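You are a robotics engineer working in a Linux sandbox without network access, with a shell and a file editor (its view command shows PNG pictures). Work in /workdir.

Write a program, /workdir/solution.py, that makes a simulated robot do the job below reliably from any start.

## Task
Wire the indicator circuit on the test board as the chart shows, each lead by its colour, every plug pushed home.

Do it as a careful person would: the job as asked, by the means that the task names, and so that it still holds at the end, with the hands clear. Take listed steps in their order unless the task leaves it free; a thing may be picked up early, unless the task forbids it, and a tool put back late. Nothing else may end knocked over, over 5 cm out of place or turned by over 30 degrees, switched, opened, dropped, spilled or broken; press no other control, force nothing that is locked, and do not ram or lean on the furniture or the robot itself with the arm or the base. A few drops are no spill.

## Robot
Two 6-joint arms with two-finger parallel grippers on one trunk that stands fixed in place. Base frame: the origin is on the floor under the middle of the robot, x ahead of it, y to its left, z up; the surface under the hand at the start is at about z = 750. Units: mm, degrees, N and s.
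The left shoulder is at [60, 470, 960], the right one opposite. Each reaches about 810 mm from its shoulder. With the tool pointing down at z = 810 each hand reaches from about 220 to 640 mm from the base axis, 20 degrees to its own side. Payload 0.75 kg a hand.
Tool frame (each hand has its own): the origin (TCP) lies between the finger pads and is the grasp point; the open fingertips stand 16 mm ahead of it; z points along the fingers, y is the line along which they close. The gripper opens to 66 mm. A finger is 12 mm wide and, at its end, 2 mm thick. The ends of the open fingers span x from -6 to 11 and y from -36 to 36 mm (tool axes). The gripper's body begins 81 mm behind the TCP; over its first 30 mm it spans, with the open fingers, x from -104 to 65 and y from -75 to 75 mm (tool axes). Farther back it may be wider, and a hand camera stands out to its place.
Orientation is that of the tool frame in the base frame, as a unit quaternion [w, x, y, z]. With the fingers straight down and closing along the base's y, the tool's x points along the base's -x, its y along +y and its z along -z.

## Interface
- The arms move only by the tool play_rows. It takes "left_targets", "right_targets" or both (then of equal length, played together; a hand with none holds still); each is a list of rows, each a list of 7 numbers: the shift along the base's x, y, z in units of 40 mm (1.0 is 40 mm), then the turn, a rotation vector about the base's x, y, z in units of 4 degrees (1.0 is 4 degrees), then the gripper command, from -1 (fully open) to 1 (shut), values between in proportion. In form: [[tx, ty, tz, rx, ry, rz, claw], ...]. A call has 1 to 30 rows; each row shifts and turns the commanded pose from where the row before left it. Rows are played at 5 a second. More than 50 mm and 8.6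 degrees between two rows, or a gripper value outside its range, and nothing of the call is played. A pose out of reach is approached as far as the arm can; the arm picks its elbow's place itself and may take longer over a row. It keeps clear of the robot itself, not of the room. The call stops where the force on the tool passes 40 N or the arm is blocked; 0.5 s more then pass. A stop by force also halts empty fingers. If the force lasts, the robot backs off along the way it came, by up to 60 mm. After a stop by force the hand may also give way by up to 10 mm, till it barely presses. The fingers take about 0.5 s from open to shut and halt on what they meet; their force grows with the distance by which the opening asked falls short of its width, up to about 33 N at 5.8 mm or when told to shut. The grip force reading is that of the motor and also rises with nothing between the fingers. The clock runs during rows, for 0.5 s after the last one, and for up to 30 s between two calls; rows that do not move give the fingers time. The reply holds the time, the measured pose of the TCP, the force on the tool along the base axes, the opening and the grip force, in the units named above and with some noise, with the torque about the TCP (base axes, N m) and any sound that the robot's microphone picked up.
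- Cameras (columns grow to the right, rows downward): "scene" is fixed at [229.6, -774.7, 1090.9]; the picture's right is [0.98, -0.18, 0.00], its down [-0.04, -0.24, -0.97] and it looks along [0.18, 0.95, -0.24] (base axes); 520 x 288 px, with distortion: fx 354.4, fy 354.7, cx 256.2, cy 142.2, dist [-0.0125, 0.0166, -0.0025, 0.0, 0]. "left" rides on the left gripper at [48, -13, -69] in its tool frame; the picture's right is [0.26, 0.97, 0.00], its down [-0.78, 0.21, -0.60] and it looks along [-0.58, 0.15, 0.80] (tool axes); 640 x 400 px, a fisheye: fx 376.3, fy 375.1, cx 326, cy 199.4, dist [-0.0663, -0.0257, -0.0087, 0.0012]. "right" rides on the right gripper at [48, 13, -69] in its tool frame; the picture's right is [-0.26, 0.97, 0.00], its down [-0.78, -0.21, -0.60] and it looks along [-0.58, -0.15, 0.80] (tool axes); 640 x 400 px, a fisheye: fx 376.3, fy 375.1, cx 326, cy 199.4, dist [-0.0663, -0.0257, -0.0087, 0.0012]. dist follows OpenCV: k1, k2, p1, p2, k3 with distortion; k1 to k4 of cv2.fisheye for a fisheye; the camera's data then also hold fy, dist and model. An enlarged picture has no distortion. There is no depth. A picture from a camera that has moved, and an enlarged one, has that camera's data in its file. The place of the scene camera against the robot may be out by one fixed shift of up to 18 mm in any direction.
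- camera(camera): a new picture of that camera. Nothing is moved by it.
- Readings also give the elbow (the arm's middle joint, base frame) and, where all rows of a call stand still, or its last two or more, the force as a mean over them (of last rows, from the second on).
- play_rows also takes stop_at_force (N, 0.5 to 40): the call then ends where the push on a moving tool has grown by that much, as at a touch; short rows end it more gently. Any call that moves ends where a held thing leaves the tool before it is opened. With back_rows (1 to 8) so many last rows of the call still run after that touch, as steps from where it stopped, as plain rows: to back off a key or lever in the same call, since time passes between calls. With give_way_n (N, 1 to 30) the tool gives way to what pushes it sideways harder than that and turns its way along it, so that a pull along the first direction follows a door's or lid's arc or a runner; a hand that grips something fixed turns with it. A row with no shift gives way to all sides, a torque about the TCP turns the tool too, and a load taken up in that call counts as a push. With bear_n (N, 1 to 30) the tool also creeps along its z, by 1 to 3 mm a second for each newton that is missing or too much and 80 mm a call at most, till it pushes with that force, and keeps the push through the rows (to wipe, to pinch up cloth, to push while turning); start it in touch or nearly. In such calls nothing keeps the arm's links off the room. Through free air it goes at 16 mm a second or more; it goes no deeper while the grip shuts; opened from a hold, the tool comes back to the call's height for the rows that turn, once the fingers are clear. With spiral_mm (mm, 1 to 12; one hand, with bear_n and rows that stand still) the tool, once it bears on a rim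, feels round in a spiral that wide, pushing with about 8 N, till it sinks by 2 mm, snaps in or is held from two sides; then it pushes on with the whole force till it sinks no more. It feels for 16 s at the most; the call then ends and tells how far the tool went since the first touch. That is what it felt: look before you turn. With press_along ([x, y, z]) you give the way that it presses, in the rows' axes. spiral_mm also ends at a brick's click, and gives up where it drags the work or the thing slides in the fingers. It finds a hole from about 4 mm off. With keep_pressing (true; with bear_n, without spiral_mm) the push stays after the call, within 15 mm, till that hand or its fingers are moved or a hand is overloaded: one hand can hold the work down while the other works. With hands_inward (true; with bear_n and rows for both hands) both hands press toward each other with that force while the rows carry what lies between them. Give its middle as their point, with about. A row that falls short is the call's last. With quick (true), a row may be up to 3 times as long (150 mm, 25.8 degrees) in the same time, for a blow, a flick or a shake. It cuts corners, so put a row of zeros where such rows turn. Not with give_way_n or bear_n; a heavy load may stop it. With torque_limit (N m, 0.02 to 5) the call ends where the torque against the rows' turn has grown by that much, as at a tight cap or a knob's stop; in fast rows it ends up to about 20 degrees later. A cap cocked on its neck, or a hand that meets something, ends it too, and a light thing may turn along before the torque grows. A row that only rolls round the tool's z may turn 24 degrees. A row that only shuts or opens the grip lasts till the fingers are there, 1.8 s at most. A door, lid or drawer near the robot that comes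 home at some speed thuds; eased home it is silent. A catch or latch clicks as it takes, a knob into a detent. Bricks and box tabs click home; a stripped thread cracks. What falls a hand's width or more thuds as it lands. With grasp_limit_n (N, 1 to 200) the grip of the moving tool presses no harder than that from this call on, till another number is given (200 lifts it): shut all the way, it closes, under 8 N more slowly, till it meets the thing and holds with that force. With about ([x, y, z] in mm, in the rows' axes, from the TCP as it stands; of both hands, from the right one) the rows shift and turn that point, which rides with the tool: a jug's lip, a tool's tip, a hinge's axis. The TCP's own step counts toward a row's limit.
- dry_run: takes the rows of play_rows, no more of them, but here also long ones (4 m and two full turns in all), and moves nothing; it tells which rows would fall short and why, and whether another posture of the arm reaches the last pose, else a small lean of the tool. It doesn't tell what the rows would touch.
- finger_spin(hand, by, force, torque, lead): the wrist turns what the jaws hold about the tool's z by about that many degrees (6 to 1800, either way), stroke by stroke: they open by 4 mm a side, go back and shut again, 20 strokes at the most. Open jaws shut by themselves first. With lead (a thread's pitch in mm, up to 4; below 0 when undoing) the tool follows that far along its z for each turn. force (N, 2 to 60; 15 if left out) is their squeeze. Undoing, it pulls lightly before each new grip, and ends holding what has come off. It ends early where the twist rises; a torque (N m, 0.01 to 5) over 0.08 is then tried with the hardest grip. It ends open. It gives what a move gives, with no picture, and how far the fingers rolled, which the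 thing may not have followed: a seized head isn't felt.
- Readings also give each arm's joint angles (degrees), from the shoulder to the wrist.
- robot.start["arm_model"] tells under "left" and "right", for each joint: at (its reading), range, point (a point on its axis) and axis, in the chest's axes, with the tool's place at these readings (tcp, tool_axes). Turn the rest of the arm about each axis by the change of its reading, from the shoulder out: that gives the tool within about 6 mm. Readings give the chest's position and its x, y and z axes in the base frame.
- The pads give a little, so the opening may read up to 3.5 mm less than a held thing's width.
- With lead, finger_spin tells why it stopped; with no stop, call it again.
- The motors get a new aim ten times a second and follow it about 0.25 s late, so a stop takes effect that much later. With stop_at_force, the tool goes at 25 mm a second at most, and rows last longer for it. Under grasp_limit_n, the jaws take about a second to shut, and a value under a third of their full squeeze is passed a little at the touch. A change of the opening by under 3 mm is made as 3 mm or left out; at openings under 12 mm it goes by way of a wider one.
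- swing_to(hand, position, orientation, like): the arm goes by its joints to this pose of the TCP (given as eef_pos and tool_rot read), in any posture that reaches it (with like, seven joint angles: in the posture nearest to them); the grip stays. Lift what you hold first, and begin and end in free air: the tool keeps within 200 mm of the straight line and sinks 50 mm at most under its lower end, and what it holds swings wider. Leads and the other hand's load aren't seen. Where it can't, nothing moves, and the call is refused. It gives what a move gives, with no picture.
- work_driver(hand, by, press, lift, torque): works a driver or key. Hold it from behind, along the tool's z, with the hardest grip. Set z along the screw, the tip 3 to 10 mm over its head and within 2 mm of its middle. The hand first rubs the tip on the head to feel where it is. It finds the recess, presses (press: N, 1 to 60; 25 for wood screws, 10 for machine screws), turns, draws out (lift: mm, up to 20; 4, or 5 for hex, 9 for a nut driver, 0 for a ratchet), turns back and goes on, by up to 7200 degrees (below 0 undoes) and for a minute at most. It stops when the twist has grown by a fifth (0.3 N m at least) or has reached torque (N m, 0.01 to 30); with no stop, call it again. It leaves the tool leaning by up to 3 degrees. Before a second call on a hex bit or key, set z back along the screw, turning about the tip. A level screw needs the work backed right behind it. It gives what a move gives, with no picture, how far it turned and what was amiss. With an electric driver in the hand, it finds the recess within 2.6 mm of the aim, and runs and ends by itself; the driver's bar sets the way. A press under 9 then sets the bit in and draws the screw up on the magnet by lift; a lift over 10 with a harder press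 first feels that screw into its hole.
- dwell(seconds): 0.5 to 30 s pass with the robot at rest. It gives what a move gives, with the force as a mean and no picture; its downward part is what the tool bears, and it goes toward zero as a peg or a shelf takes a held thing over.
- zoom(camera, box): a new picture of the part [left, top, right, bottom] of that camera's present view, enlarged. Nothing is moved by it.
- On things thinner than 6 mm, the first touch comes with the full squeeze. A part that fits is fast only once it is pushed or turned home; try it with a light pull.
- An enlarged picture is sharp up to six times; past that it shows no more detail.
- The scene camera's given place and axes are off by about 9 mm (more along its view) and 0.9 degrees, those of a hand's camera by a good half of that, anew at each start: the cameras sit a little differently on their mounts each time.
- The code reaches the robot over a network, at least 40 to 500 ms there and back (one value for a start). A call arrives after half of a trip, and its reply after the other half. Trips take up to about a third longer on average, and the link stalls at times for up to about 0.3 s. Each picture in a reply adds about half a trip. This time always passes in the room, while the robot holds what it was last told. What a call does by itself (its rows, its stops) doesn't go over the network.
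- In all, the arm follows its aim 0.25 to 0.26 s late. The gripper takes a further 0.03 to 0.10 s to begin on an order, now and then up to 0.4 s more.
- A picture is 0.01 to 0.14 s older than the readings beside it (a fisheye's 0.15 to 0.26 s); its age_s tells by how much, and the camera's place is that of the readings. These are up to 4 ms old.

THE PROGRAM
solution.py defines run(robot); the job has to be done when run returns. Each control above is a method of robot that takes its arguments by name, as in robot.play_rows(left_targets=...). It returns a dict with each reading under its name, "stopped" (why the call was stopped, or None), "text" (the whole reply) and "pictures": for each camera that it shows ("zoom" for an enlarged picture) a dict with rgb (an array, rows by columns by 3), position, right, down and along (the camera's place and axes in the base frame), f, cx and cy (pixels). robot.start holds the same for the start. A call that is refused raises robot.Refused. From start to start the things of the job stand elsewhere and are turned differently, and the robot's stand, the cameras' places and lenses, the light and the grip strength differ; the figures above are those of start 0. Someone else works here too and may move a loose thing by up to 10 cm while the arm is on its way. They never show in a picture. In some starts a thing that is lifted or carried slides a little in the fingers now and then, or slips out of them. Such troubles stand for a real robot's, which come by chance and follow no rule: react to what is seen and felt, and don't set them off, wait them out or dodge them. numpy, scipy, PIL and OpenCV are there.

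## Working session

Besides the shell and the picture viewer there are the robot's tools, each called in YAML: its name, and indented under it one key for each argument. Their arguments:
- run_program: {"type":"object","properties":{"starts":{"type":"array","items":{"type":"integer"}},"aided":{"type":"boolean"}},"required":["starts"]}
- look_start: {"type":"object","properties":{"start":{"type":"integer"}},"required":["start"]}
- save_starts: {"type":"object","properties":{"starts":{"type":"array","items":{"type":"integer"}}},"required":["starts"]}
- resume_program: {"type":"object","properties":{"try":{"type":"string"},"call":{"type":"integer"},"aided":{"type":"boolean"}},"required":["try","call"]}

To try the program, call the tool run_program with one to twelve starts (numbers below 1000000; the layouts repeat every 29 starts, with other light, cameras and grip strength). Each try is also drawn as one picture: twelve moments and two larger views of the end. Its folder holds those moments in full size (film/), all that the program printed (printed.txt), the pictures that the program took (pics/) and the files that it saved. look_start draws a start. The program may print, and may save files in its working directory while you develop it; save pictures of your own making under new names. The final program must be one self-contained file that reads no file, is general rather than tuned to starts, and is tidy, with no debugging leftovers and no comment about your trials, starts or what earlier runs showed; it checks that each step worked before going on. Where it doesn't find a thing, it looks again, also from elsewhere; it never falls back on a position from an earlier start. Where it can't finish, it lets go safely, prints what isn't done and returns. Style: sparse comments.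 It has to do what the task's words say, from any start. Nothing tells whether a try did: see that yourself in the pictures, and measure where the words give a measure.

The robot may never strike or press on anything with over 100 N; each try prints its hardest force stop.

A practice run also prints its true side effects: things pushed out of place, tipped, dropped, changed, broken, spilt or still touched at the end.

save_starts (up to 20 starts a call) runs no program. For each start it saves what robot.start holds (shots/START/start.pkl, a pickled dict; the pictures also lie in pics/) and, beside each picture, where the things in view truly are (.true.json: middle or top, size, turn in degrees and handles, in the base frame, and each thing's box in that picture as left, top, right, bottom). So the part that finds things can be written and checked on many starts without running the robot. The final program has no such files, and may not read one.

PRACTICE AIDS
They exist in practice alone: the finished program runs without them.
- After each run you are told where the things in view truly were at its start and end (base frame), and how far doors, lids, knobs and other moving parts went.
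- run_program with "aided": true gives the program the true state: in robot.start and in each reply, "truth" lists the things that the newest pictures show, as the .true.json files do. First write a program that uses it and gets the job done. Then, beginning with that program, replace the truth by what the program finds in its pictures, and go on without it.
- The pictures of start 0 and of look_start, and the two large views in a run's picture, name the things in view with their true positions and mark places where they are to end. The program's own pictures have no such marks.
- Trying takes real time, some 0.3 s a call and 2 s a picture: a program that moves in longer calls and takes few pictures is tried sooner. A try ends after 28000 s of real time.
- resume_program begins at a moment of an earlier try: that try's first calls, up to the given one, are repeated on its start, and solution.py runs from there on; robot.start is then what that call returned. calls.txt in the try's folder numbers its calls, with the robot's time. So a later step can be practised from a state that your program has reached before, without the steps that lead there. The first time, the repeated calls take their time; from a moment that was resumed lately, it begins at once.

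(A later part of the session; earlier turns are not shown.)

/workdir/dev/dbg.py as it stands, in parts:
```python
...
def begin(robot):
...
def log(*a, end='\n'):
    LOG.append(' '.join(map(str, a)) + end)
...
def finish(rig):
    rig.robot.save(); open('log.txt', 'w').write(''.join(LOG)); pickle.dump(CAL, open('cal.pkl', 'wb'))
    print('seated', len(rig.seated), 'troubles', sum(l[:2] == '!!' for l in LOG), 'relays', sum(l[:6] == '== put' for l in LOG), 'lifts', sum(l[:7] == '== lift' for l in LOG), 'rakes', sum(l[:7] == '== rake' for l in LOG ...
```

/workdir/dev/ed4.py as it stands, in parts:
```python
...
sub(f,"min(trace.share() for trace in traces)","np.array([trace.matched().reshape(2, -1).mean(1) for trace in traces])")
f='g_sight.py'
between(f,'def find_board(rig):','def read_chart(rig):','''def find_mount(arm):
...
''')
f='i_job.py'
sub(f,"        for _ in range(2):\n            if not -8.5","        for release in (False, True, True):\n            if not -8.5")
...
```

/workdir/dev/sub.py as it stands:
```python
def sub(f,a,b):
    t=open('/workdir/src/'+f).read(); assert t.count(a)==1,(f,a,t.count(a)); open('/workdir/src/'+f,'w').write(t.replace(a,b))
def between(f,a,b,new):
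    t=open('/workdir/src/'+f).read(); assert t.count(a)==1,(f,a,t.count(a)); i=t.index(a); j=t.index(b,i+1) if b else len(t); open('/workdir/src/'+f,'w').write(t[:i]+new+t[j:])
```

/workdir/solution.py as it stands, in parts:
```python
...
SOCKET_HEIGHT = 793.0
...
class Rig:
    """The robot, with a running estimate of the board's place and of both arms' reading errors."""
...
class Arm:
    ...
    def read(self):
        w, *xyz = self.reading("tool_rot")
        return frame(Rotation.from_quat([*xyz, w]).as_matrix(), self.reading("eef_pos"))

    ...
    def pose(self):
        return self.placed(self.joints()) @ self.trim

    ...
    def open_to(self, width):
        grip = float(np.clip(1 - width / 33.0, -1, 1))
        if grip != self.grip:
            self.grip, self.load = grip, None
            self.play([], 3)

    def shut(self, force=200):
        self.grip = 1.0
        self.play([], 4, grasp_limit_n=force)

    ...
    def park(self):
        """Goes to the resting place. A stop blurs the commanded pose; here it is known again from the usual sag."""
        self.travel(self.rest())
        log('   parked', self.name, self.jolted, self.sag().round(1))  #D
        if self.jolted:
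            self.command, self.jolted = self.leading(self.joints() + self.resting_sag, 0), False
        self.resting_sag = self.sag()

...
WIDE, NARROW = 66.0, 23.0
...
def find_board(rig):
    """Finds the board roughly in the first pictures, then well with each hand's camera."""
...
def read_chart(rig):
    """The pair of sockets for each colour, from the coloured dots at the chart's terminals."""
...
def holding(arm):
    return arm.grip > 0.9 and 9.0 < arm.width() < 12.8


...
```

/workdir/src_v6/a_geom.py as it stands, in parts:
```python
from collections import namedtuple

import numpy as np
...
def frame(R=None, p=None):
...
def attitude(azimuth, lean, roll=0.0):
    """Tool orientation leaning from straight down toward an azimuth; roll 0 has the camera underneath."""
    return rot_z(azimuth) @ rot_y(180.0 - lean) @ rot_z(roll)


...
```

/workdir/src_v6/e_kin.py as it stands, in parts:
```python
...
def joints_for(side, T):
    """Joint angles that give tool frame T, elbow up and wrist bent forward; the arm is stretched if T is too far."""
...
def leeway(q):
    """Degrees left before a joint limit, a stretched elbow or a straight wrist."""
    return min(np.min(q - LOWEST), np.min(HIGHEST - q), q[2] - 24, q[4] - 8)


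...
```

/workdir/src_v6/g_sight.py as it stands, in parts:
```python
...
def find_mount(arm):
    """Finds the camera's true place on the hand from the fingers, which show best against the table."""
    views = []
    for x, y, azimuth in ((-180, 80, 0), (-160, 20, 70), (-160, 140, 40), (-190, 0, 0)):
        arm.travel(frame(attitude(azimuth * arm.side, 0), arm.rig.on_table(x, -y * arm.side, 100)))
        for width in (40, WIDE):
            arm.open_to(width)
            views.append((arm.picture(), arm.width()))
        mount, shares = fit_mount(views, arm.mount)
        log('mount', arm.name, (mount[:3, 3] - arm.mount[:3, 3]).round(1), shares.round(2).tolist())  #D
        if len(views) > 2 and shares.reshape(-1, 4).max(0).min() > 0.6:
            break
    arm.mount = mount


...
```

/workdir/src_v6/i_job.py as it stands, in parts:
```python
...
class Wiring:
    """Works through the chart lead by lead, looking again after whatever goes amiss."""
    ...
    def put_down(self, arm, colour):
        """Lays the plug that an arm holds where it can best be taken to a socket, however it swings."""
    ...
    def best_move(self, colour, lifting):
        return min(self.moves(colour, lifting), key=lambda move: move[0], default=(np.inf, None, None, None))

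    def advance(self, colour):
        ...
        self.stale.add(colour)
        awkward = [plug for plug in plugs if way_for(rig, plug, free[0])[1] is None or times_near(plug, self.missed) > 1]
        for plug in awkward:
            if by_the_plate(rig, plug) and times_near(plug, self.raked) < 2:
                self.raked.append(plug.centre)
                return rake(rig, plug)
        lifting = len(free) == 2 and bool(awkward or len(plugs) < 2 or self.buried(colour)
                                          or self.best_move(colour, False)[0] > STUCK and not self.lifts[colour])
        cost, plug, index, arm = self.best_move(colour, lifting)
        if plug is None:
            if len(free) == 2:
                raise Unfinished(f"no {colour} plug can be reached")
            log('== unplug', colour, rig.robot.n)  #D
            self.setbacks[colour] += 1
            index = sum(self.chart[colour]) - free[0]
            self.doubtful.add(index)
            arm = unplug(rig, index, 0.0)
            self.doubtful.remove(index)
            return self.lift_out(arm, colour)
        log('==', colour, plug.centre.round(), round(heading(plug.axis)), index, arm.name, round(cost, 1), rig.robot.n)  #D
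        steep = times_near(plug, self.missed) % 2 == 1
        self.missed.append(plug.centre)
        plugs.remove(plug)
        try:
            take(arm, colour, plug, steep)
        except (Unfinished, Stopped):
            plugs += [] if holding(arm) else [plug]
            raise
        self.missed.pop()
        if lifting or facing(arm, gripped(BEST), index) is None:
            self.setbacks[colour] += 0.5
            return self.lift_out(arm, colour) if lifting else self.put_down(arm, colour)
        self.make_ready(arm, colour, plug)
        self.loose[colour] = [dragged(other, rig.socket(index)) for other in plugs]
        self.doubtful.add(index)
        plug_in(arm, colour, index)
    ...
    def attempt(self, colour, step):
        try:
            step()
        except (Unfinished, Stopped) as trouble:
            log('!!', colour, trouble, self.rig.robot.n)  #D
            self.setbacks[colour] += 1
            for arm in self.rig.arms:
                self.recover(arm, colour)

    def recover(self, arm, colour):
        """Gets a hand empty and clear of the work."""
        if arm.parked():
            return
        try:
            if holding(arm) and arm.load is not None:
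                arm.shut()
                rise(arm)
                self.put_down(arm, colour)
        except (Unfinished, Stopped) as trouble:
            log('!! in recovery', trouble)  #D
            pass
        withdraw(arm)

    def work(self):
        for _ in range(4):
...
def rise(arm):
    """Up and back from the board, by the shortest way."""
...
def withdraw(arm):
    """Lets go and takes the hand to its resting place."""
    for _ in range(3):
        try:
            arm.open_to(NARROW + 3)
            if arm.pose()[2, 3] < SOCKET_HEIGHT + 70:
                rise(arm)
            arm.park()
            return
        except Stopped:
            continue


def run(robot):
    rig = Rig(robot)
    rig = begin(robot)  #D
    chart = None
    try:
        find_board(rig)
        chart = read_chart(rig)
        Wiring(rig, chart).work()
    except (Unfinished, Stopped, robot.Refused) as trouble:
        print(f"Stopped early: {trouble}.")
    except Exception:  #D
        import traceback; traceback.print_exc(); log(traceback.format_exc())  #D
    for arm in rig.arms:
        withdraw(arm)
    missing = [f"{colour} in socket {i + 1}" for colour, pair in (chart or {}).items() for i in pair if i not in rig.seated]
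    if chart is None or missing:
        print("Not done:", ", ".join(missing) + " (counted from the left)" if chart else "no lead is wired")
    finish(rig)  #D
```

```bash
cd /workdir && cat src/d_plug.py; cat dev/dbg.py; cat dev/lg.sh dev/sub.py
```

```text
from c_board import *

# ---------------------------------------------------------------- the plugs

COLOURS = ("red", "yellow", "green", "blue")
RADIUS, PIN_RADIUS = 6.04, 1.66
# Along the plug's axis from the middle of its barrel, the pin ahead.
TAIL, BACK, FACE, TIP = -23.3, -13.15, 13.0, 26.85


def balanced(view):
    """The picture with its colour cast taken out."""
    rgb = blur(view.rgb, 0.7)
    few = rgb[::4, ::4].reshape(-1, 3)
    top = few.max(1)
    pale = few[(few.min(1) > 0.6 * top) & (top > 0.5 * np.percentile(top, 95)) & (top < 250)]
    if len(pale) < 100:
        return rgb
    cast = np.median(pale / pale.mean(1, keepdims=True), 0)
    return rgb / cast.astype(np.float32)


def tint(rgb, colour):
    """How strongly each pixel shows a lead's colour, in grey levels."""
    r, g, b = np.moveaxis(rgb, -1, 0)
    if colour == "red":
        value = r - np.maximum(g, b) - 1.5 * np.maximum(g - b, 0)
    elif colour == "yellow":
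        value = np.minimum(r, g) - b - np.maximum(np.maximum(r - g, 0.9 * g - r), 0)
    elif colour == "green":
        value = g - 0.5 * (np.maximum(r, b) + r) - 2 * np.maximum(b - 0.85 * g, 0)
    else:
        value = b - 0.5 * (np.maximum(r, g) + r) - 2 * np.maximum(g - 0.8 * b, 0)
    return np.maximum(value, 0).astype(np.float32)


def colour_mask(rgb, colour, share=0.2):
    value = tint(rgb, colour)
    return ((value > share * rgb.max(-1)) & (value > 12)).astype(np.uint8)


def disc(size):
    return cv2.getStructuringElement(cv2.MORPH_ELLIPSE, (int(size) | 1, int(size) | 1))


def other_leads(rgb, colour, margin):
    """Where leads of the other colours show."""
    others = np.max([colour_mask(rgb, other, 0.3) for other in COLOURS if other != colour], 0)
    return cv2.dilate(cv2.morphologyEx(others, cv2.MORPH_OPEN, disc(2)), disc(2 * margin))


def whole_mask(rgb, colour, crossing, mm):
    """What has a colour, with highlights and crossing leads bridged; mm is a millimetre in pixels."""
    mask = colour_mask(rgb, colour)
    mask |= colour_mask(rgb, colour, 0.1) & cv2.dilate(mask, disc(12 * mm)) & (rgb.max(-1) > 190)
    bridged = cv2.morphologyEx(mask, cv2.MORPH_CLOSE, disc(11 * mm)) & crossing
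    return cv2.morphologyEx(mask | bridged, cv2.MORPH_CLOSE, disc(max(3 * mm, 3)))


class Plug:
    def __init__(self, centre, axis, quality=0.0):
        self.centre, self.axis, self.quality = np.asarray(centre, float), unit(axis), quality

    def at(self, along):
        return self.centre + np.multiply.outer(along, self.axis)

    def moved(self, T):
        return Plug(apply(T, self.centre), T[:3, :3] @ self.axis, self.quality)

    def varied(self, basis, x):
        """Shifted by x[:3] and tipped by x[3:5] degrees toward the last two axes of a basis."""
        return Plug(self.centre + basis @ x[:3], self.axis + basis[:, 1:] @ np.radians(x[3:5]))

    def basis(self, up):
        aside = unit(np.cross(up, self.axis))
        return np.stack([self.axis, aside, np.cross(self.axis, aside)], 1)


class Silhouette:
    """Pieces of the outline of a plug that is given in the camera's frame."""

    def __init__(self, plug):
        self.plug = plug
        across = (plug.centre @ plug.axis) * plug.axis - plug.centre
        self.distance = np.linalg.norm(across)
        self.toward = across / self.distance
        self.aside = np.cross(plug.axis, self.toward)

    def flanks(self, along, radius, weight=1.0):
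        along, radius, weight = (np.tile(v, 2) for v in np.broadcast_arrays(along, radius, weight))
        side = np.repeat([1.0, -1.0], len(along) // 2)[:, None]
        cos = np.minimum(radius[:, None] / self.distance, 0.99)
        normal = cos * self.toward + side * np.sqrt(1 - cos ** 2) * self.aside
        return self.plug.at(along) + radius[:, None] * normal, np.tile(self.plug.axis, (len(side), 1)), normal, weight

    def rim(self, along, radius, across, weight=1.0):
        ahead = np.sign(along) * self.plug.axis
        u = np.concatenate([across, np.negative(across)])[:, None]
        depth = np.sqrt(1 - u ** 2) * np.sign(self.plug.at(along) @ ahead)
        points = self.plug.at(along) + radius * (u * self.aside + depth * self.toward)
        return points, np.tile(self.aside, (len(u), 1)), np.tile(ahead, (len(u), 1)), np.full(len(u), weight)

    def body(self, gripped=1.0, front=1.0, back=1.0):
        along = np.linspace(-11.6, 12.1, 12)
        return joined(self.flanks(along, RADIUS, np.where(np.abs(along) < 9, gripped, 1.0)),
                      self.rim(FACE, RADIUS, np.linspace(0.4, 0.8, 5), front),
                      self.rim(BACK, RADIUS, np.linspace(0.72, 0.84, 3), back),
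                      self.flanks(np.linspace(-15.8, -22.3, 5), np.linspace(3.54, 2.8, 5)))

    def pin(self):
        return joined(self.flanks(np.linspace(16.5, 24.5, 8), PIN_RADIUS), self.rim(TIP - 0.2, 0.8, [0.15, 0.45], 2.0))


def joined(*parts):
    return [np.concatenate(part) for part in zip(*parts)]


def fineness(view, plug):
    return float(np.clip(view.focal[0] / np.linalg.norm(plug.centre) / 3.0, 1.0, 4.0))


def fit_lying(view, value, hidden, guess, up):
    """Refines a loose plug, given in the camera's frame, on the tint of its colour."""
    basis = guess.basis(up)
    level = max(np.percentile(sample(value, view.project(guess.at(np.linspace(-12, 12, 25)))[None]), 70), 12.0)
    body = Trace(view, value, lambda x: Silhouette(guess.varied(basis, x)).body(), 0.2 * level,
                 scale=fineness(view, guess), hidden=hidden)
    reaches = np.array([6, 4, 2.5, 2]) * np.clip(view.focal[0] / np.linalg.norm(guess.centre) / 2, 1, [1.8, 1.5, 1, 1])
    plug = guess.varied(basis, fit([body], np.zeros(5), [8, 8, 8, 25, 10], reaches)[0])
    ends = sample(value, view.project(plug.at(np.array([[-16.0, -19, -22], [19, 22, 25]])))) > 0.4 * level
    plug.quality = body.matched(1.0).sum() / max(body.seen.sum(), 0.65 * len(body.seen))
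    plug.quality *= 0.7 + 0.3 * (ends[0].mean() - ends[1].mean())
    return plug


def find_plugs(view, colour, likely):
    """The loose plugs of one colour in a picture, in the base frame, surest first."""
    pose, rgb = view.pose, balanced(view)
    mm = view.focal[0] / max(pose[2, 3] - TABLE, 90)
    value, crossing = tint(rgb, colour), other_leads(rgb, colour, 1 + 0.4 * mm)
    mask = whole_mask(rgb, colour, crossing, mm) * (view.hidden < 0.5)
    depth, hidden = cv2.distanceTransform(mask, cv2.DIST_L2, 5), np.maximum(view.hidden, crossing)
    up = pose[2, :3]

    def on_table(px):
        rays = view.rays(px)
        return rays * np.clip((TABLE + RADIUS - pose[2, 3]) / np.minimum(rays @ up, -0.05), 60, 900)[..., None]

    found, done = [], np.zeros(mask.shape, bool)
    peaks = np.argwhere((depth >= cv2.dilate(depth, np.ones((7, 7)))) & (depth > 2.5))[:, ::-1]
    for u, v in sorted(peaks.tolist(), key=lambda p: -depth[p[1], p[0]]):
        if done[v, u]:
            continue
        point = on_table(np.array([u, v], float))
        nearer = RADIUS * view.focal[0] / np.linalg.norm(point) / depth[v, u]
        if not 0.45 < nearer < 1.8 or not likely(apply(pose, point * min(1.0, 1.1 * nearer))):
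            continue
        labels = cv2.connectedComponents((depth > 0.72 * depth[v, u]).astype(np.uint8))[1]
        blob = labels == labels[v, u]
        done |= blob
        spots = on_table(np.argwhere(blob)[:, ::-1].astype(float))
        if len(spots) < 5:
            continue
        middle = spots.mean(0)
        axis = np.linalg.svd(spots - middle, full_matrices=False)[2][0]
        best = max((fit_lying(view, value, hidden, Plug(middle * share + way * axis, way * axis), up)
                    for share in {1.0, min(1.0, round(1.1 * nearer, 1))} for way in (1, -1)),
                   key=lambda plug: plug.quality).moved(pose)
        if best.quality > 0.55 and all(np.linalg.norm(best.centre - other.centre) > 10 for other in found):
            found.append(best)
    return sorted(found, key=lambda plug: -plug.quality)


class CloseUp:
    """A near view in which to refine a plug of one colour; to_camera is from the frame the plug is given in."""

    def __init__(self, view, to_camera, colour, guess, held=False, bare=True):
        self.view, self.to_camera, self.bare = view, to_camera, bare
        self.weights = 0.15 if held else 1.0, 1.0 if bare else 0.3, 2.0 if held else 1.0
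        rgb = balanced(view)
        self.scale = fineness(view, guess.moved(to_camera))
        self.purity = blur(tint(rgb, colour) / (rgb.max(2) + 15), 0.5 * self.scale)
        self.shade = np.log(rgb + 20)
        self.hidden = None if held else other_leads(rgb, colour, 1.5 * self.scale).astype(np.float32)

    def refine(self, guess, up, spread, tries, restarts=((0, 0, 0, 0, 0),)):
        """Fits roughly from the best of some tries, then finely from each of some offsets."""
        basis, spread = guess.basis(up), np.array(spread, float)

        def outline(x):
            return Silhouette(guess.varied(basis, x).moved(self.to_camera))

        def sharpness(trace):
            return np.mean([trace.share(limit) for limit in (0.25, 0.4, 0.6, 1.0)])

        body = Trace(self.view, self.purity, lambda x: outline(x).body(*self.weights), 0.08, self.scale, self.hidden)
        pin = Trace(self.view, self.shade, lambda x: outline(x).pin(), 0.2, self.scale, self.hidden)
        rough = max(tries, key=lambda x: body.step(x, 2.5) - 0.02 * np.sum(np.square(x / spread)))
        rough, _ = fit([body], rough, spread, [4, 3, 2], np.zeros(5))
        fits = []
        for offset in restarts:
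            x, _ = fit([body, pin] if self.bare else [body], rough + offset, spread, [3, 2, 1.5, 1.2], np.zeros(5))
            plug = guess.varied(basis, x)
            plug.quality = body.share(1.0)
            fits.append((sharpness(body) + (0.5 * sharpness(pin) if self.bare else 0), plug))
        return max(fits, key=lambda pair: pair[0])[1]


def variations(along, aside, tipped=(0,)):
    return [np.array([a, b, 0, 0, c]) for a in along for b in aside for c in tipped]


def fit_held(view, mount, colour, guess, anchored=False, bare=True):
    """The plug between the fingers, in the tool frame; an anchored one may only have slid along its axis."""
    normal = unit(np.cross([0.0, 1.0, 0.0], guess.axis))
    near = CloseUp(view, inverse(mount), colour, guess, True, bare)
    if anchored:
        return near.refine(guess, normal, [4, 0.5, 0.15, 1, 0.4], variations(np.arange(-8, 4.1, 0.75), (-0.6, 0, 0.6)))
    midway = Plug(guess.centre * [1, 0, 1], guess.axis * [1, 0, 1])
    # One view tells distance and lean worst, so the fit starts anew at several of each.
    sight = unit(midway.centre - mount[:3, 3]) @ midway.basis(normal)
    restarts = [np.r_[farther * sight, 0, tipped] for farther in (-5, -2.5, 0, 2.5, 5) for tipped in (-7, 0, 7)]
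    tries = variations(np.arange(-15, 15.1, 0.75), (-0.6, 0, 0.6), range(-24, 25, 12))
    return near.refine(midway, normal, [8, 0.35, 4, 1, 12], tries, restarts)


def fit_loose(view, colour, guess):
    """The plug that lies near a guess."""
    near = CloseUp(view, inverse(view.pose), colour, guess)
    tries = variations(np.arange(-7, 7.1), np.arange(-6, 6.1))
    for along, angle in ((0, 0), (0, 18), (0, -18), (-12, 0), (12, 0), (-12, 18), (-12, -18)):
        plug = near.refine(Plug(guess.at(along), rot_z(angle) @ guess.axis), UP, [8, 8, 4, 12, 8], tries)
        if plug.quality > 0.65:
            break
    return plug


def fit_standing(view, colour, socket):
    """The plug that stands in a socket."""
    guess, toward = Plug(socket + FACE * UP, -UP), unit((view.pose[:3, 3] - socket) * [1, 1, 0])
    near = CloseUp(view, inverse(view.pose), colour, guess, bare=False)
    return near.refine(guess, toward, [8, 2, 0.5, 3, 1], variations(np.arange(-13, 2.1), np.arange(-2, 2.1)))
import pickle, time
np.set_printoptions(precision=2, suppress=True, linewidth=200)
DBG = dict(n=0, truth=None)
_locate = Arm.locate
def _pic(self, box=None):
    robot = self.rig.robot
    r = robot.camera(camera=self.name) if box is None else robot.zoom(camera=self.name, box=[int(v) for v in box])
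    p = r["pictures"][self.name if box is None else "zoom"]
    v = View(p); DBG['n'] += 1; v.n = DBG['n']; DBG['truth'] = r.get('truth')
    d = dict(p); d['rgb'] = cv2.imencode('.png', np.asarray(p['rgb']), [cv2.IMWRITE_PNG_COMPRESSION, 1])[1]; d.update(truth=r.get('truth'), arm=self.name, mount=self.mount, pose=self.pose(), width=self.width(), state=self.rig.state.copy(),
                          seated=dict(self.rig.seated), load=None if self.load is None else (self.load.centre, self.load.axis), read=self.read())
    pickle.dump(d, open('v%03d.pkl' % v.n, 'wb'))
    return v
Arm.picture = _pic
def tp(colour, near=None):
    th = DBG['truth']
    if th is None: return None
    th = th['things'] if isinstance(th, dict) else th
    P = [(np.array(t['centre']), t['tilt']) for t in th if t['name'] == colour + ' plug']
    return P if near is None or not P else min(P, key=lambda p: np.linalg.norm(p[0] - near))
LENS = {}; CAP = 1150
class Counted:
    def __init__(s, r, n=0): s.r, s.n, s.start, s.Refused, s.rig, s.ctx = r, n, r.start, r.Refused, None, {}
    def __getattr__(s, name):
        f = getattr(s.r, name)
        def call(**k):
            if s.n == CAP: s.n += 1; log('!! cap'); raise s.Refused('cap')
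            out = f(**k); s.n += 1
            if s.rig is not None and name == 'play_rows':
                g = s.rig
                s.ctx[s.n] = dict(state=g.state.copy(), doubt=g.doubt.astype(np.float32), seated=dict(g.seated), n=DBG['n'],
                    arms=[dict(lens=LENS[a.name], name=a.name, side=a.side, errors=a.errors, mount=a.mount, command=a.command, grip=a.grip, drift=a.drift.copy(), push=a.push, trim=a.trim,
                               load=None if a.load is None else (a.load.centre, a.load.axis)) for a in g.arms])
            return out
        return call
    def save(s): pickle.dump(s.ctx, open('ctx.pkl', 'wb'))
def begin(robot):
    if 'CTX' not in globals():
        robot = Counted(robot); robot.rig = Rig(robot)
        for k in ('left', 'right'): LENS[k] = {a: b for a, b in robot.start['pictures'][k].items() if a != 'rgb'}
        return robot.rig
    import base64
    n, c = pickle.loads(base64.b64decode(CTX)); robot = Counted(robot, n)
    g = robot.rig = Rig.__new__(Rig); g.robot, g.reply, g.crossings, g.state, g.doubt, g.seated, g.arms = robot, robot.start, set(), c['state'], c['doubt'].astype(float), c['seated'], []
    DBG['n'] = c['n']; g.covered = dict.fromkeys(COLOURS, np.zeros(CELLS.shape[:2], bool))
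    for d in c['arms']:
        a = Arm.__new__(Arm); a.resting_sag, a.jolted = np.zeros(6), False; a.__dict__.update(d); a.rig = g; LENS[a.name] = d['lens']; a.lens = View(dict(d['lens'], rgb=np.zeros((400, 640, 3), np.uint8))); a.load = d['load'] and Plug(*d['load']); g.arms.append(a)
    return g
LOG = []; SEEN = [None]; CAL = []
def log(*a, end='\n'):
    LOG.append(' '.join(map(str, a)) + end)
def sound(rig):
    return [l for l in rig.reply['text'].split('\n') if 'sound' in l.lower() or 'click' in l.lower()] or ''
def report(arm, colour, load):
    s = SEEN[0]; p = load.moved(arm.pose()); o = arm.rig.socket(DBG['i']); t = tp(colour, p.centre)
    if t and s: CAL.append((colour, arm.name, DBG['i'], DBG['n'], p.centre - o, p.axis, t[0], t[1], load.centre, load.axis, load is arm.load))
    log(DBG['n'], f'c{arm.rig.robot.n}', 'tip', (p.at(TIP) - o).round(1), 'mid', (p.centre - o)[:2].round(1), 'load', load.centre.round(1), round(angle_between(load.axis, UP), 1), round(load.quality, 2),
        s and f'{s.matched:.0f}/{s.expected:.0f}', t and (t[0].astype(int).tolist(), t[1]))
def finish(rig):
    rig.robot.save(); open('log.txt', 'w').write(''.join(LOG)); pickle.dump(CAL, open('cal.pkl', 'wb'))
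    print('seated', len(rig.seated), 'troubles', sum(l[:2] == '!!' for l in LOG), 'relays', sum(l[:6] == '== put' for l in LOG), 'lifts', sum(l[:7] == '== lift' for l in LOG), 'rakes', sum(l[:7] == '== rake' for l in LOG), 'regrips', sum(l[:9] == '== regrip' for l in LOG), 'calls', rig.robot.n)
#!/bin/bash
r=$(printf %03d $1); shift
for s in "$@"; do echo "--- $s"; grep -E '^(==|!!|plugs)' /workdir/runs/${r}_start$s/log.txt | sed -E 's/ \(the readings.*one//; s/; the commanded pose.*one//; s/\.0([],])/\1/g; s/the force on the tool passed its limit/force/' | cut -c1-150; done
def sub(f,a,b):
    t=open('/workdir/src/'+f).read(); assert t.count(a)==1,(f,a,t.count(a)); open('/workdir/src/'+f,'w').write(t.replace(a,b))
def between(f,a,b,new):
    t=open('/workdir/src/'+f).read(); assert t.count(a)==1,(f,a,t.count(a)); i=t.index(a); j=t.index(b,i+1) if b else len(t); open('/workdir/src/'+f,'w').write(t[:i]+new+t[j:])
```

```bash
cd /workdir && cat > dev/t30.py <<'EOF'
import sys; sys.path.insert(0,'src')
from e_kin import *
for name,side in (('right',1),('left',-1)):
  for x,y,az in ((-180,80,0),(-160,20,70),(-160,140,40),(-190,0,0),(-150,60,35),(-170,120,-30),(-200,40,-25),(-150,150,0),(-150,120,45)):
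    out=[]
    for by in (-130,-80,-30,20,70):
        T=frame(attitude(az*side,0),[523+x,by-y*side,850])
        out.append(round(leeway(joints_for(side,T))))
    print(name,(x,y,az),out)
EOF
python3 dev/t30.py; grep -h '^mount' runs/043_start*/log.txt | cut -c1-170 | head -30
```

```text
right (-180, 80, 0) [45, 48, 41, 34, 26]
right (-160, 20, 70) [44, 38, 31, 21, -12]
right (-160, 140, 40) [43, 46, 47, 41, 34]
right (-190, 0, 0) [45, 38, 31, 20, -12]
right (-150, 60, 35) [48, 42, 35, 28, 17]
right (-170, 120, -30) [44, 46, 45, 39, 32]
right (-200, 40, -25) [47, 45, 38, 30, 19]
right (-150, 150, 0) [44, 46, 47, 41, 34]
right (-150, 120, 45) [45, 48, 43, 37, 29]
left (-180, 80, 0) [5, 24, 33, 40, 46]
left (-160, 20, 70) [-12, -12, 18, 29, 37]
left (-160, 140, 40) [23, 32, 39, 45, 47]
left (-190, 0, 0) [-12, -12, 18, 29, 37]
left (-150, 60, 35) [-12, 14, 26, 34, 41]
left (-170, 120, -30) [20, 30, 38, 44, 47]
left (-200, 40, -25) [-12, 16, 28, 36, 43]
left (-150, 150, 0) [24, 33, 40, 45, 47]
left (-150, 120, 45) [17, 28, 35, 42, 48]
mount right [ 4.  -0.1  1.3] [[0.41, 0.84], [0.32, 0.82]]
mount right [ 4.2 -0.1  2.2] [[0.81, 0.42], [0.55, 0.42], [0.87, 0.39], [0.58, 0.31]]
mount right [ 4.3 -0.1  2.1] [[0.74, 0.42], [0.63, 0.42], [0.76, 0.39], [0.68, 0.31], [0.73, 0.32], [0.66, 0.31]]
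mount right [4.3 0.  1. ] [[0.5, 0.84], [0.39, 0.42], [0.5, 0.68], [0.47, 0.32], [0.51, 0.63], [0.42, 0.31], [0.41, 0.82], [0.39, 0.42]]
mount left [-1.5  7.3 -7.7] [[1.0, 0.97], [1.0, 0.93]]
mount left [-1.5  7.3 -7.6] [[1.0, 0.97], [1.0, 0.93], [0.97, 0.97], [1.0, 0.96]]
mount right [ 5.6 -3.1 -1.2] [[0.95, 0.84], [0.98, 0.82]]
mount right [ 5.6 -3.  -1.3] [[0.95, 0.79], [0.98, 0.71], [1.0, 0.89], [1.0, 0.78]]
mount left [1.8 2.5 1.5] [[0.88, 1.0], [0.78, 1.0]]
mount left [1.8 2.5 1.4] [[0.88, 0.97], [0.79, 1.0], [0.95, 0.96], [0.68, 1.0]]
mount right [ 2.9 -3.7 -6.6] [[0.95, 0.58], [0.92, 0.42]]
mount right [ 2.9 -3.6 -6.7] [[0.95, 0.53], [0.89, 0.42], [1.0, 0.55], [1.0, 0.4]]
mount right [ 2.9 -3.6 -6.6] [[0.95, 0.5], [0.89, 0.42], [1.0, 0.53], [1.0, 0.4], [1.0, 0.44], [1.0, 0.35]]
mount right [ 2.9 -3.6 -6.6] [[0.95, 0.53], [0.92, 0.42], [1.0, 0.55], [1.0, 0.4], [1.0, 0.46], [1.0, 0.35], [1.0, 0.54], [0.96, 0.42]]
mount left [-3.9  2.7 -6. ] [[0.94, 0.63], [0.95, 0.6]]
mount left [-3.9  2.7 -6.1] [[0.94, 0.62], [0.95, 0.65], [0.93, 0.64], [0.68, 0.44]]
mount right [2.8 3.6 5.3] [[0.61, 0.88], [0.47, 0.83]]
mount right [2.8 3.6 5.3] [[0.55, 0.88], [0.45, 0.84], [0.61, 0.82], [0.53, 0.52]]
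mount right [2.8 3.6 5.2] [[0.55, 0.91], [0.45, 0.84], [0.61, 0.82], [0.5, 0.54], [0.63, 0.71], [0.5, 0.67]]
mount right [2.8 3.6 5.3] [[0.53, 0.91], [0.45, 0.84], [0.63, 0.82], [0.5, 0.52], [0.67, 0.69], [0.55, 0.67], [0.57, 0.91], [0.44, 0.84]]
mount left [-0.   2.7 10.9] [[0.97, 0.48], [0.84, 0.55]]
mount left [-0.   2.7 10.9] [[0.87, 0.46], [0.84, 0.58], [0.97, 0.63], [0.69, 0.58]]
mount left [-0.1  2.7 11. ] [[0.92, 0.46], [0.84, 0.55], [0.97, 0.58], [0.66, 0.53], [0.67, 0.52], [0.66, 0.58]]
mount left [-0.1  2.7 11. ] [[0.92, 0.46], [0.84, 0.58], [0.91, 0.58], [0.66, 0.53], [0.69, 0.55], [0.66, 0.58], [0.9, 0.47], [0.82, 0.53]]
mount right [-5.2 -1.6  0.2] [[0.68, 0.96], [0.57, 0.84]]
mount right [-5.3 -1.6  0.2] [[0.66, 0.96], [0.54, 0.86], [0.74, 0.92], [0.55, 0.67]]
mount right [-5.3 -1.6  0.1] [[0.63, 0.96], [0.57, 0.81], [0.63, 0.92], [0.55, 0.7], [0.64, 0.92], [0.5, 0.76]]
mount right [-5.3 -1.6  0.2] [[0.63, 0.96], [0.49, 0.89], [0.68, 0.92], [0.53, 0.73], [0.64, 0.92], [0.45, 0.79], [0.63, 0.99], [0.53, 0.91]]
mount left [ 1.7 -4.   2.8] [[0.75, 0.98], [0.63, 0.95]]
mount left [ 1.7 -4.   2.8] [[0.75, 0.98], [0.63, 0.98], [0.68, 0.95], [0.5, 1.0]]
```

```bash
cd /workdir && python3 - <<'EOF'
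import sys; sys.path.insert(0,'dev')
from sub import *
sub('g_sight.py',"for x, y, azimuth in ((-180, 80, 0), (-160, 20, 70), (-160, 140, 40), (-190, 0, 0)):","for x, y, azimuth in ((-180, 85, 0), (-160, 140, 40), (-170, 120, -30)):")
sub('g_sight.py',"if len(views) > 2 and shares.reshape(-1, 4).max(0).min() > 0.6:","if shares.reshape(-1, 4).max(0).min() > 0.75:")
EOF
for s in 18 30 31 33 34 36 37 39 43 44 45 51; do grep -H -B3 -A3 'too near' runs/043_start$s/log.txt | cut -c1-200; done | head -70
```

```text
runs/043_start31/log.txt-   lean 38 [0.7 1.9 1.5]
runs/043_start31/log.txt-touch [7.4 7.5 7.5 7.5] [-3.1, -5.7, 7.2]
runs/043_start31/log.txt-held 72 10.8 [-12.5  -5.   33.7] 0.98 277
runs/043_start31/log.txt:!! blue a blue plug is held too near its end 277
runs/043_start31/log.txt-== put down blue right [380. -85. 756.] -121 5.7 279
runs/043_start31/log.txt-touch [16.6 12.7 12.2  9.8  9.3  8.1  7.   5.7  4.5  4.5  4.4  4.2] [-3.5, -3.4, 11.6]
runs/043_start31/log.txt-   parked right False [ 0.4  0.5  0.8 -0.8 -0.5  0.8]
runs/043_start34/log.txt-touch [13.  11.6 10.   8.5  6.8  6.4  6.3  6.7] [-2.4, -1.7, 12.5]
runs/043_start34/log.txt-down [ 4.28 -2.75  2.71]
runs/043_start34/log.txt-held 128 11.1 [ 3.3 -3.1 29.2] 0.98 455
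runs/043_start34/log.txt:!! red a red plug is held too near its end 455
runs/043_start34/log.txt-== put down red right [ 388. -205.  756.] -85 1.0 457
runs/043_start34/log.txt-touch [17.8 14.8 12.  11.1  9.5  7.3  7.2  7.3  7.5] [-5.8, -3.1, 13.2]
runs/043_start34/log.txt-   parked right False [ 0.3  0.9 -0.   0.2 -0.4  0.6]
runs/043_start37/log.txt-touch [10.3  8.9  8.3  8.3  7.7] [3.0, -3.6, 1.4]
runs/043_start37/log.txt-down [-5.45 -4.11  3.82]
runs/043_start37/log.txt-held 163 11.0 [ 3.4 -3.2 29.6] 0.97 609
runs/043_start37/log.txt:!! red a red plug is held too near its end 609
runs/043_start37/log.txt-== put down red left [295.  11. 756.] -145 2.4 611
runs/043_start37/log.txt-touch [20.  18.7 17.5 14.3 11.1  8.5  8.   7.9  7.9] [0.9, 0.6, 6.3]
runs/043_start37/log.txt-   parked left False [-0.2  0.7  0.3 -0.3 -0.5 -0.5]
runs/043_start44/log.txt-   lean 38 [1.3 1.5 1.5]
runs/043_start44/log.txt-touch [7.1 6.9 6.8 6.8] [-0.2, 3.4, 9.7]
runs/043_start44/log.txt-held 82 10.9 [-9.2 -0.7 39.1] 0.71 329
runs/043_start44/log.txt:!! red a red plug is held too near its end 329
runs/043_start44/log.txt-== put down red right [304. -13. 756.] -143 5.7 331
runs/043_start44/log.txt-touch [20.9 18.8 16.8 16.7 15.9 15.  13.7 13.7 13.8] [-0.8, -0.4, 8.2]
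runs/043_start44/log.txt-   parked right False [-0.3  0.5  0.4 -0.1 -0.6 -0.1]
```

```bash
cd /workdir && python3 - <<'EOF'
import sys; sys.path.insert(0,'dev')
from sub import *
sub('a_geom.py',"from collections import namedtuple\n","""\"\"\"Wires the indicator circuit: reads the chart, then takes each lead's plugs one by one and pushes them home.\"\"\"

from collections import namedtuple
from contextlib import suppress
""")
sub('i_job.py',"""        except (Unfinished, Stopped) as trouble:
            log('!!', colour, trouble, self.rig.robot.n)  #D
""","""        except (Unfinished, Stopped):
            log('!!', colour, sys.exc_info()[1], self.rig.robot.n)  #D
""")
sub('i_job.py',"""        try:
            if holding(arm) and arm.load is not None:
                arm.shut()
                rise(arm)
                self.put_down(arm, colour)
        except (Unfinished, Stopped) as trouble:
            log('!! in recovery', trouble)  #D
            pass
        withdraw(arm)
""","""        if holding(arm) and arm.load is not None:
            with suppress(Unfinished, Stopped):
                arm.shut()
                rise(arm)
                self.put_down(arm, colour)
            if arm.load is not None: log('!! in recovery')  #D
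        withdraw(arm)
""")
sub('i_job.py',"""        try:
            arm.open_to(NARROW + 3)
            if arm.pose()[2, 3] < SOCKET_HEIGHT + 70:
                rise(arm)
            arm.park()
            return
        except Stopped:
            continue
""","""        with suppress(Stopped, arm.rig.robot.Refused):
            arm.open_to(NARROW + 3)
            if arm.pose()[2, 3] < SOCKET_HEIGHT + 70:
                rise(arm)
            return arm.park()
""")
sub('i_job.py',"cost, plug, index, arm = self.best_move(colour, lifting)","_, plug, index, arm = self.best_move(colour, lifting)")
sub('i_job.py',"index, arm.name, round(cost, 1), rig.robot.n)","index, arm.name, round(_, 1), rig.robot.n)")
between('i_job.py',"def run(robot):",None,'''def run(robot):
    rig, chart = Rig(robot), {}
    rig = begin(robot)  #D
    try:
        find_board(rig)
        chart = read_chart(rig)
        Wiring(rig, chart).work()
    except Exception as trouble:
        import traceback; traceback.print_exc(); log('!!', traceback.format_exc())  #D
        print(f"Stopped early: {trouble}.")
    for arm in rig.arms:
        withdraw(arm)
    missing = [f"{colour} in socket {i + 1}" for colour, pair in chart.items() for i in pair if i not in rig.seated]
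    if not chart:
        print("Not done: no lead is wired.")
    elif missing:
        print(f"Not done: {', '.join(missing)} (counted from the left).")
    finish(rig)  #D
''')
t=open('dev/dbg.py').read().replace('import pickle, time','import pickle, time, sys'); open('dev/dbg.py','w').write(t)
EOF
python3 dev/build.py final && awk 'length>120{print FILENAME": "FNR": "length}' solution.py | wc -l; awk 'length>120{print FNR": "length": "$0}' solution.py; wc solution.py
cat > dev/lint.py <<'EOF'
import ast,sys,re,builtins
src=open('/workdir/solution.py').read(); tree=ast.parse(src)
# unused top-level names, attributes, locals, args
loads=[n.id for n in ast.walk(tree) if isinstance(n,ast.Name) and isinstance(n.ctx,ast.Load)]
attrs=[n.attr for n in ast.walk(tree) if isinstance(n,ast.Attribute) and isinstance(n.ctx,ast.Load)]
top=set()
for n in tree.body:
    if isinstance(n,(ast.FunctionDef,ast.ClassDef)): top.add(n.name)
    elif isinstance(n,ast.Assign):
        for t in n.targets: top|={m.id for m in ast.walk(t) if isinstance(m,ast.Name)}
    elif isinstance(n,(ast.Import,ast.ImportFrom)): top|={(a.asname or a.name) for a in n.names}
print('unused top',[t for t in top if t not in loads])
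for c in tree.body:
    if isinstance(c,ast.ClassDef):
        for f in c.body:
            if isinstance(f,ast.FunctionDef) and f.name not in attrs and not f.name.startswith('__'): print('unused method',c.name,f.name)
print('unused attrs',{n.attr for n in ast.walk(tree) if isinstance(n,ast.Attribute) and isinstance(n.ctx,ast.Store)}-set(attrs))
fs=[n for n in tree.body if isinstance(n,ast.FunctionDef)]+[f for c in tree.body if isinstance(c,ast.ClassDef) for f in c.body if isinstance(f,ast.FunctionDef)]
for f in fs:
    L={n.id for n in ast.walk(f) if isinstance(n,ast.Name) and isinstance(n.ctx,ast.Load)}
    S={n.id for n in ast.walk(f) if isinstance(n,ast.Name) and isinstance(n.ctx,ast.Store)}|{a.arg for n in ast.walk(f) if isinstance(n,ast.arguments) for a in n.args+([n.kwarg] if n.kwarg else [])}|{n.name for n in ast.walk(f) if isinstance(n,ast.ExceptHandler) and n.name}|{n.name for n in ast.walk(f) if isinstance(n,ast.FunctionDef) and n is not f}
    u=S-L-{'_','self'}
    if u: print('unused local',f.name,u)
    u=L-S-top-set(dir(builtins))
    if u: print('undefined',f.name,u)
    sh=(S&top)
    if sh: print('shadows',f.name,sh)
EOF
python3 dev/lint.py
```

```text
16
312: 121:         for normal, half, other, count in (((1, 0, 0), TOP_DEPTH, TOP_WIDTH, 22), ((0, 1, 0), TOP_WIDTH, TOP_DEPTH, 14)):
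719: 127:                                                            (-101, -95), (-105, -104), (-109, -113), (-113, -122), (-98, -138))]
739: 124: BULGES = sorted((np.array([-back, 0.0, rise]) for rise in (0, 20, 45, 80, 130) for back in (0, 35, 70)), key=np.linalg.norm)
797: 121:         """For each pose, how far the hand and its load are from the fixtures, and all but the fingers from the table."""
804: 124:         room = np.minimum(box_distance(self.from_board(placed), boxes), box_distance(placed, STAND)).reshape(len(poses), -1)
1190: 121:     for stops in (hinted + row(-150, -300, (90, 60, 120)), row(-70, -250, (60, 30, 0)), row(-230, -250, (120, 90, 150))):
1310: 126:         for seen in sorted(loose_plugs(arm.rig, arm.look(box), colour), key=lambda p: np.linalg.norm(p.centre - plug.centre)):
1399: 128:         if height == 15 and np.linalg.norm((plug.centre - before.centre)[:2]) < 5 and angle_between(plug.axis, before.axis) < 9:
1416: 125:     stroke = [rig.on_table(x, y, height) for x, height in ((-52, 55), (-38, 23), (-41, 10), (-46, -1), (-76, -2), (-76, 55))]
1519: 121:     """Looks at the plug as it bears on the board: it may have slid along the fingers, but not have tipped or strayed."""
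1738: 122:         return self.lifts[colour] < 2 and any(lower == colour and self.free(upper) for lower, upper in self.rig.crossings)
1774: 126:             cost = 0.01 * np.linalg.norm(spot - arm.at(PAD)) + 0.02 * abs(stretch) + 0.2 * max(stretch - 25, -stretch - 90, 0)
1782: 123:                 cost += grasp.cost + min(np.mean([way_for(self.rig, swung(place, angle), index)[0] for angle in (-30, 30)])
1833: 125:                 cost = 0.015 * np.linalg.norm(spot - lain.centre) + 0.1 * max(np.linalg.norm((spot - anchor)[:2]) - reach, 0)
1838: 128:             place = next((place for place in places if can_grasp(arm, place, OVERSHOT, 8.0) and laying_grasp(arm, place)), None)
1877: 121:         awkward = [plug for plug in plugs if way_for(rig, plug, free[0])[1] is None or times_near(plug, self.missed) > 1]
 1992 11498 90667 solution.py
unused top ['run']
unused attrs set()
shadows board_shape {'facing'}
undefined joined {'parts'}
shadows backed {'rise'}
shadows unplug {'rise'}
shadows body {'gripped'}
```

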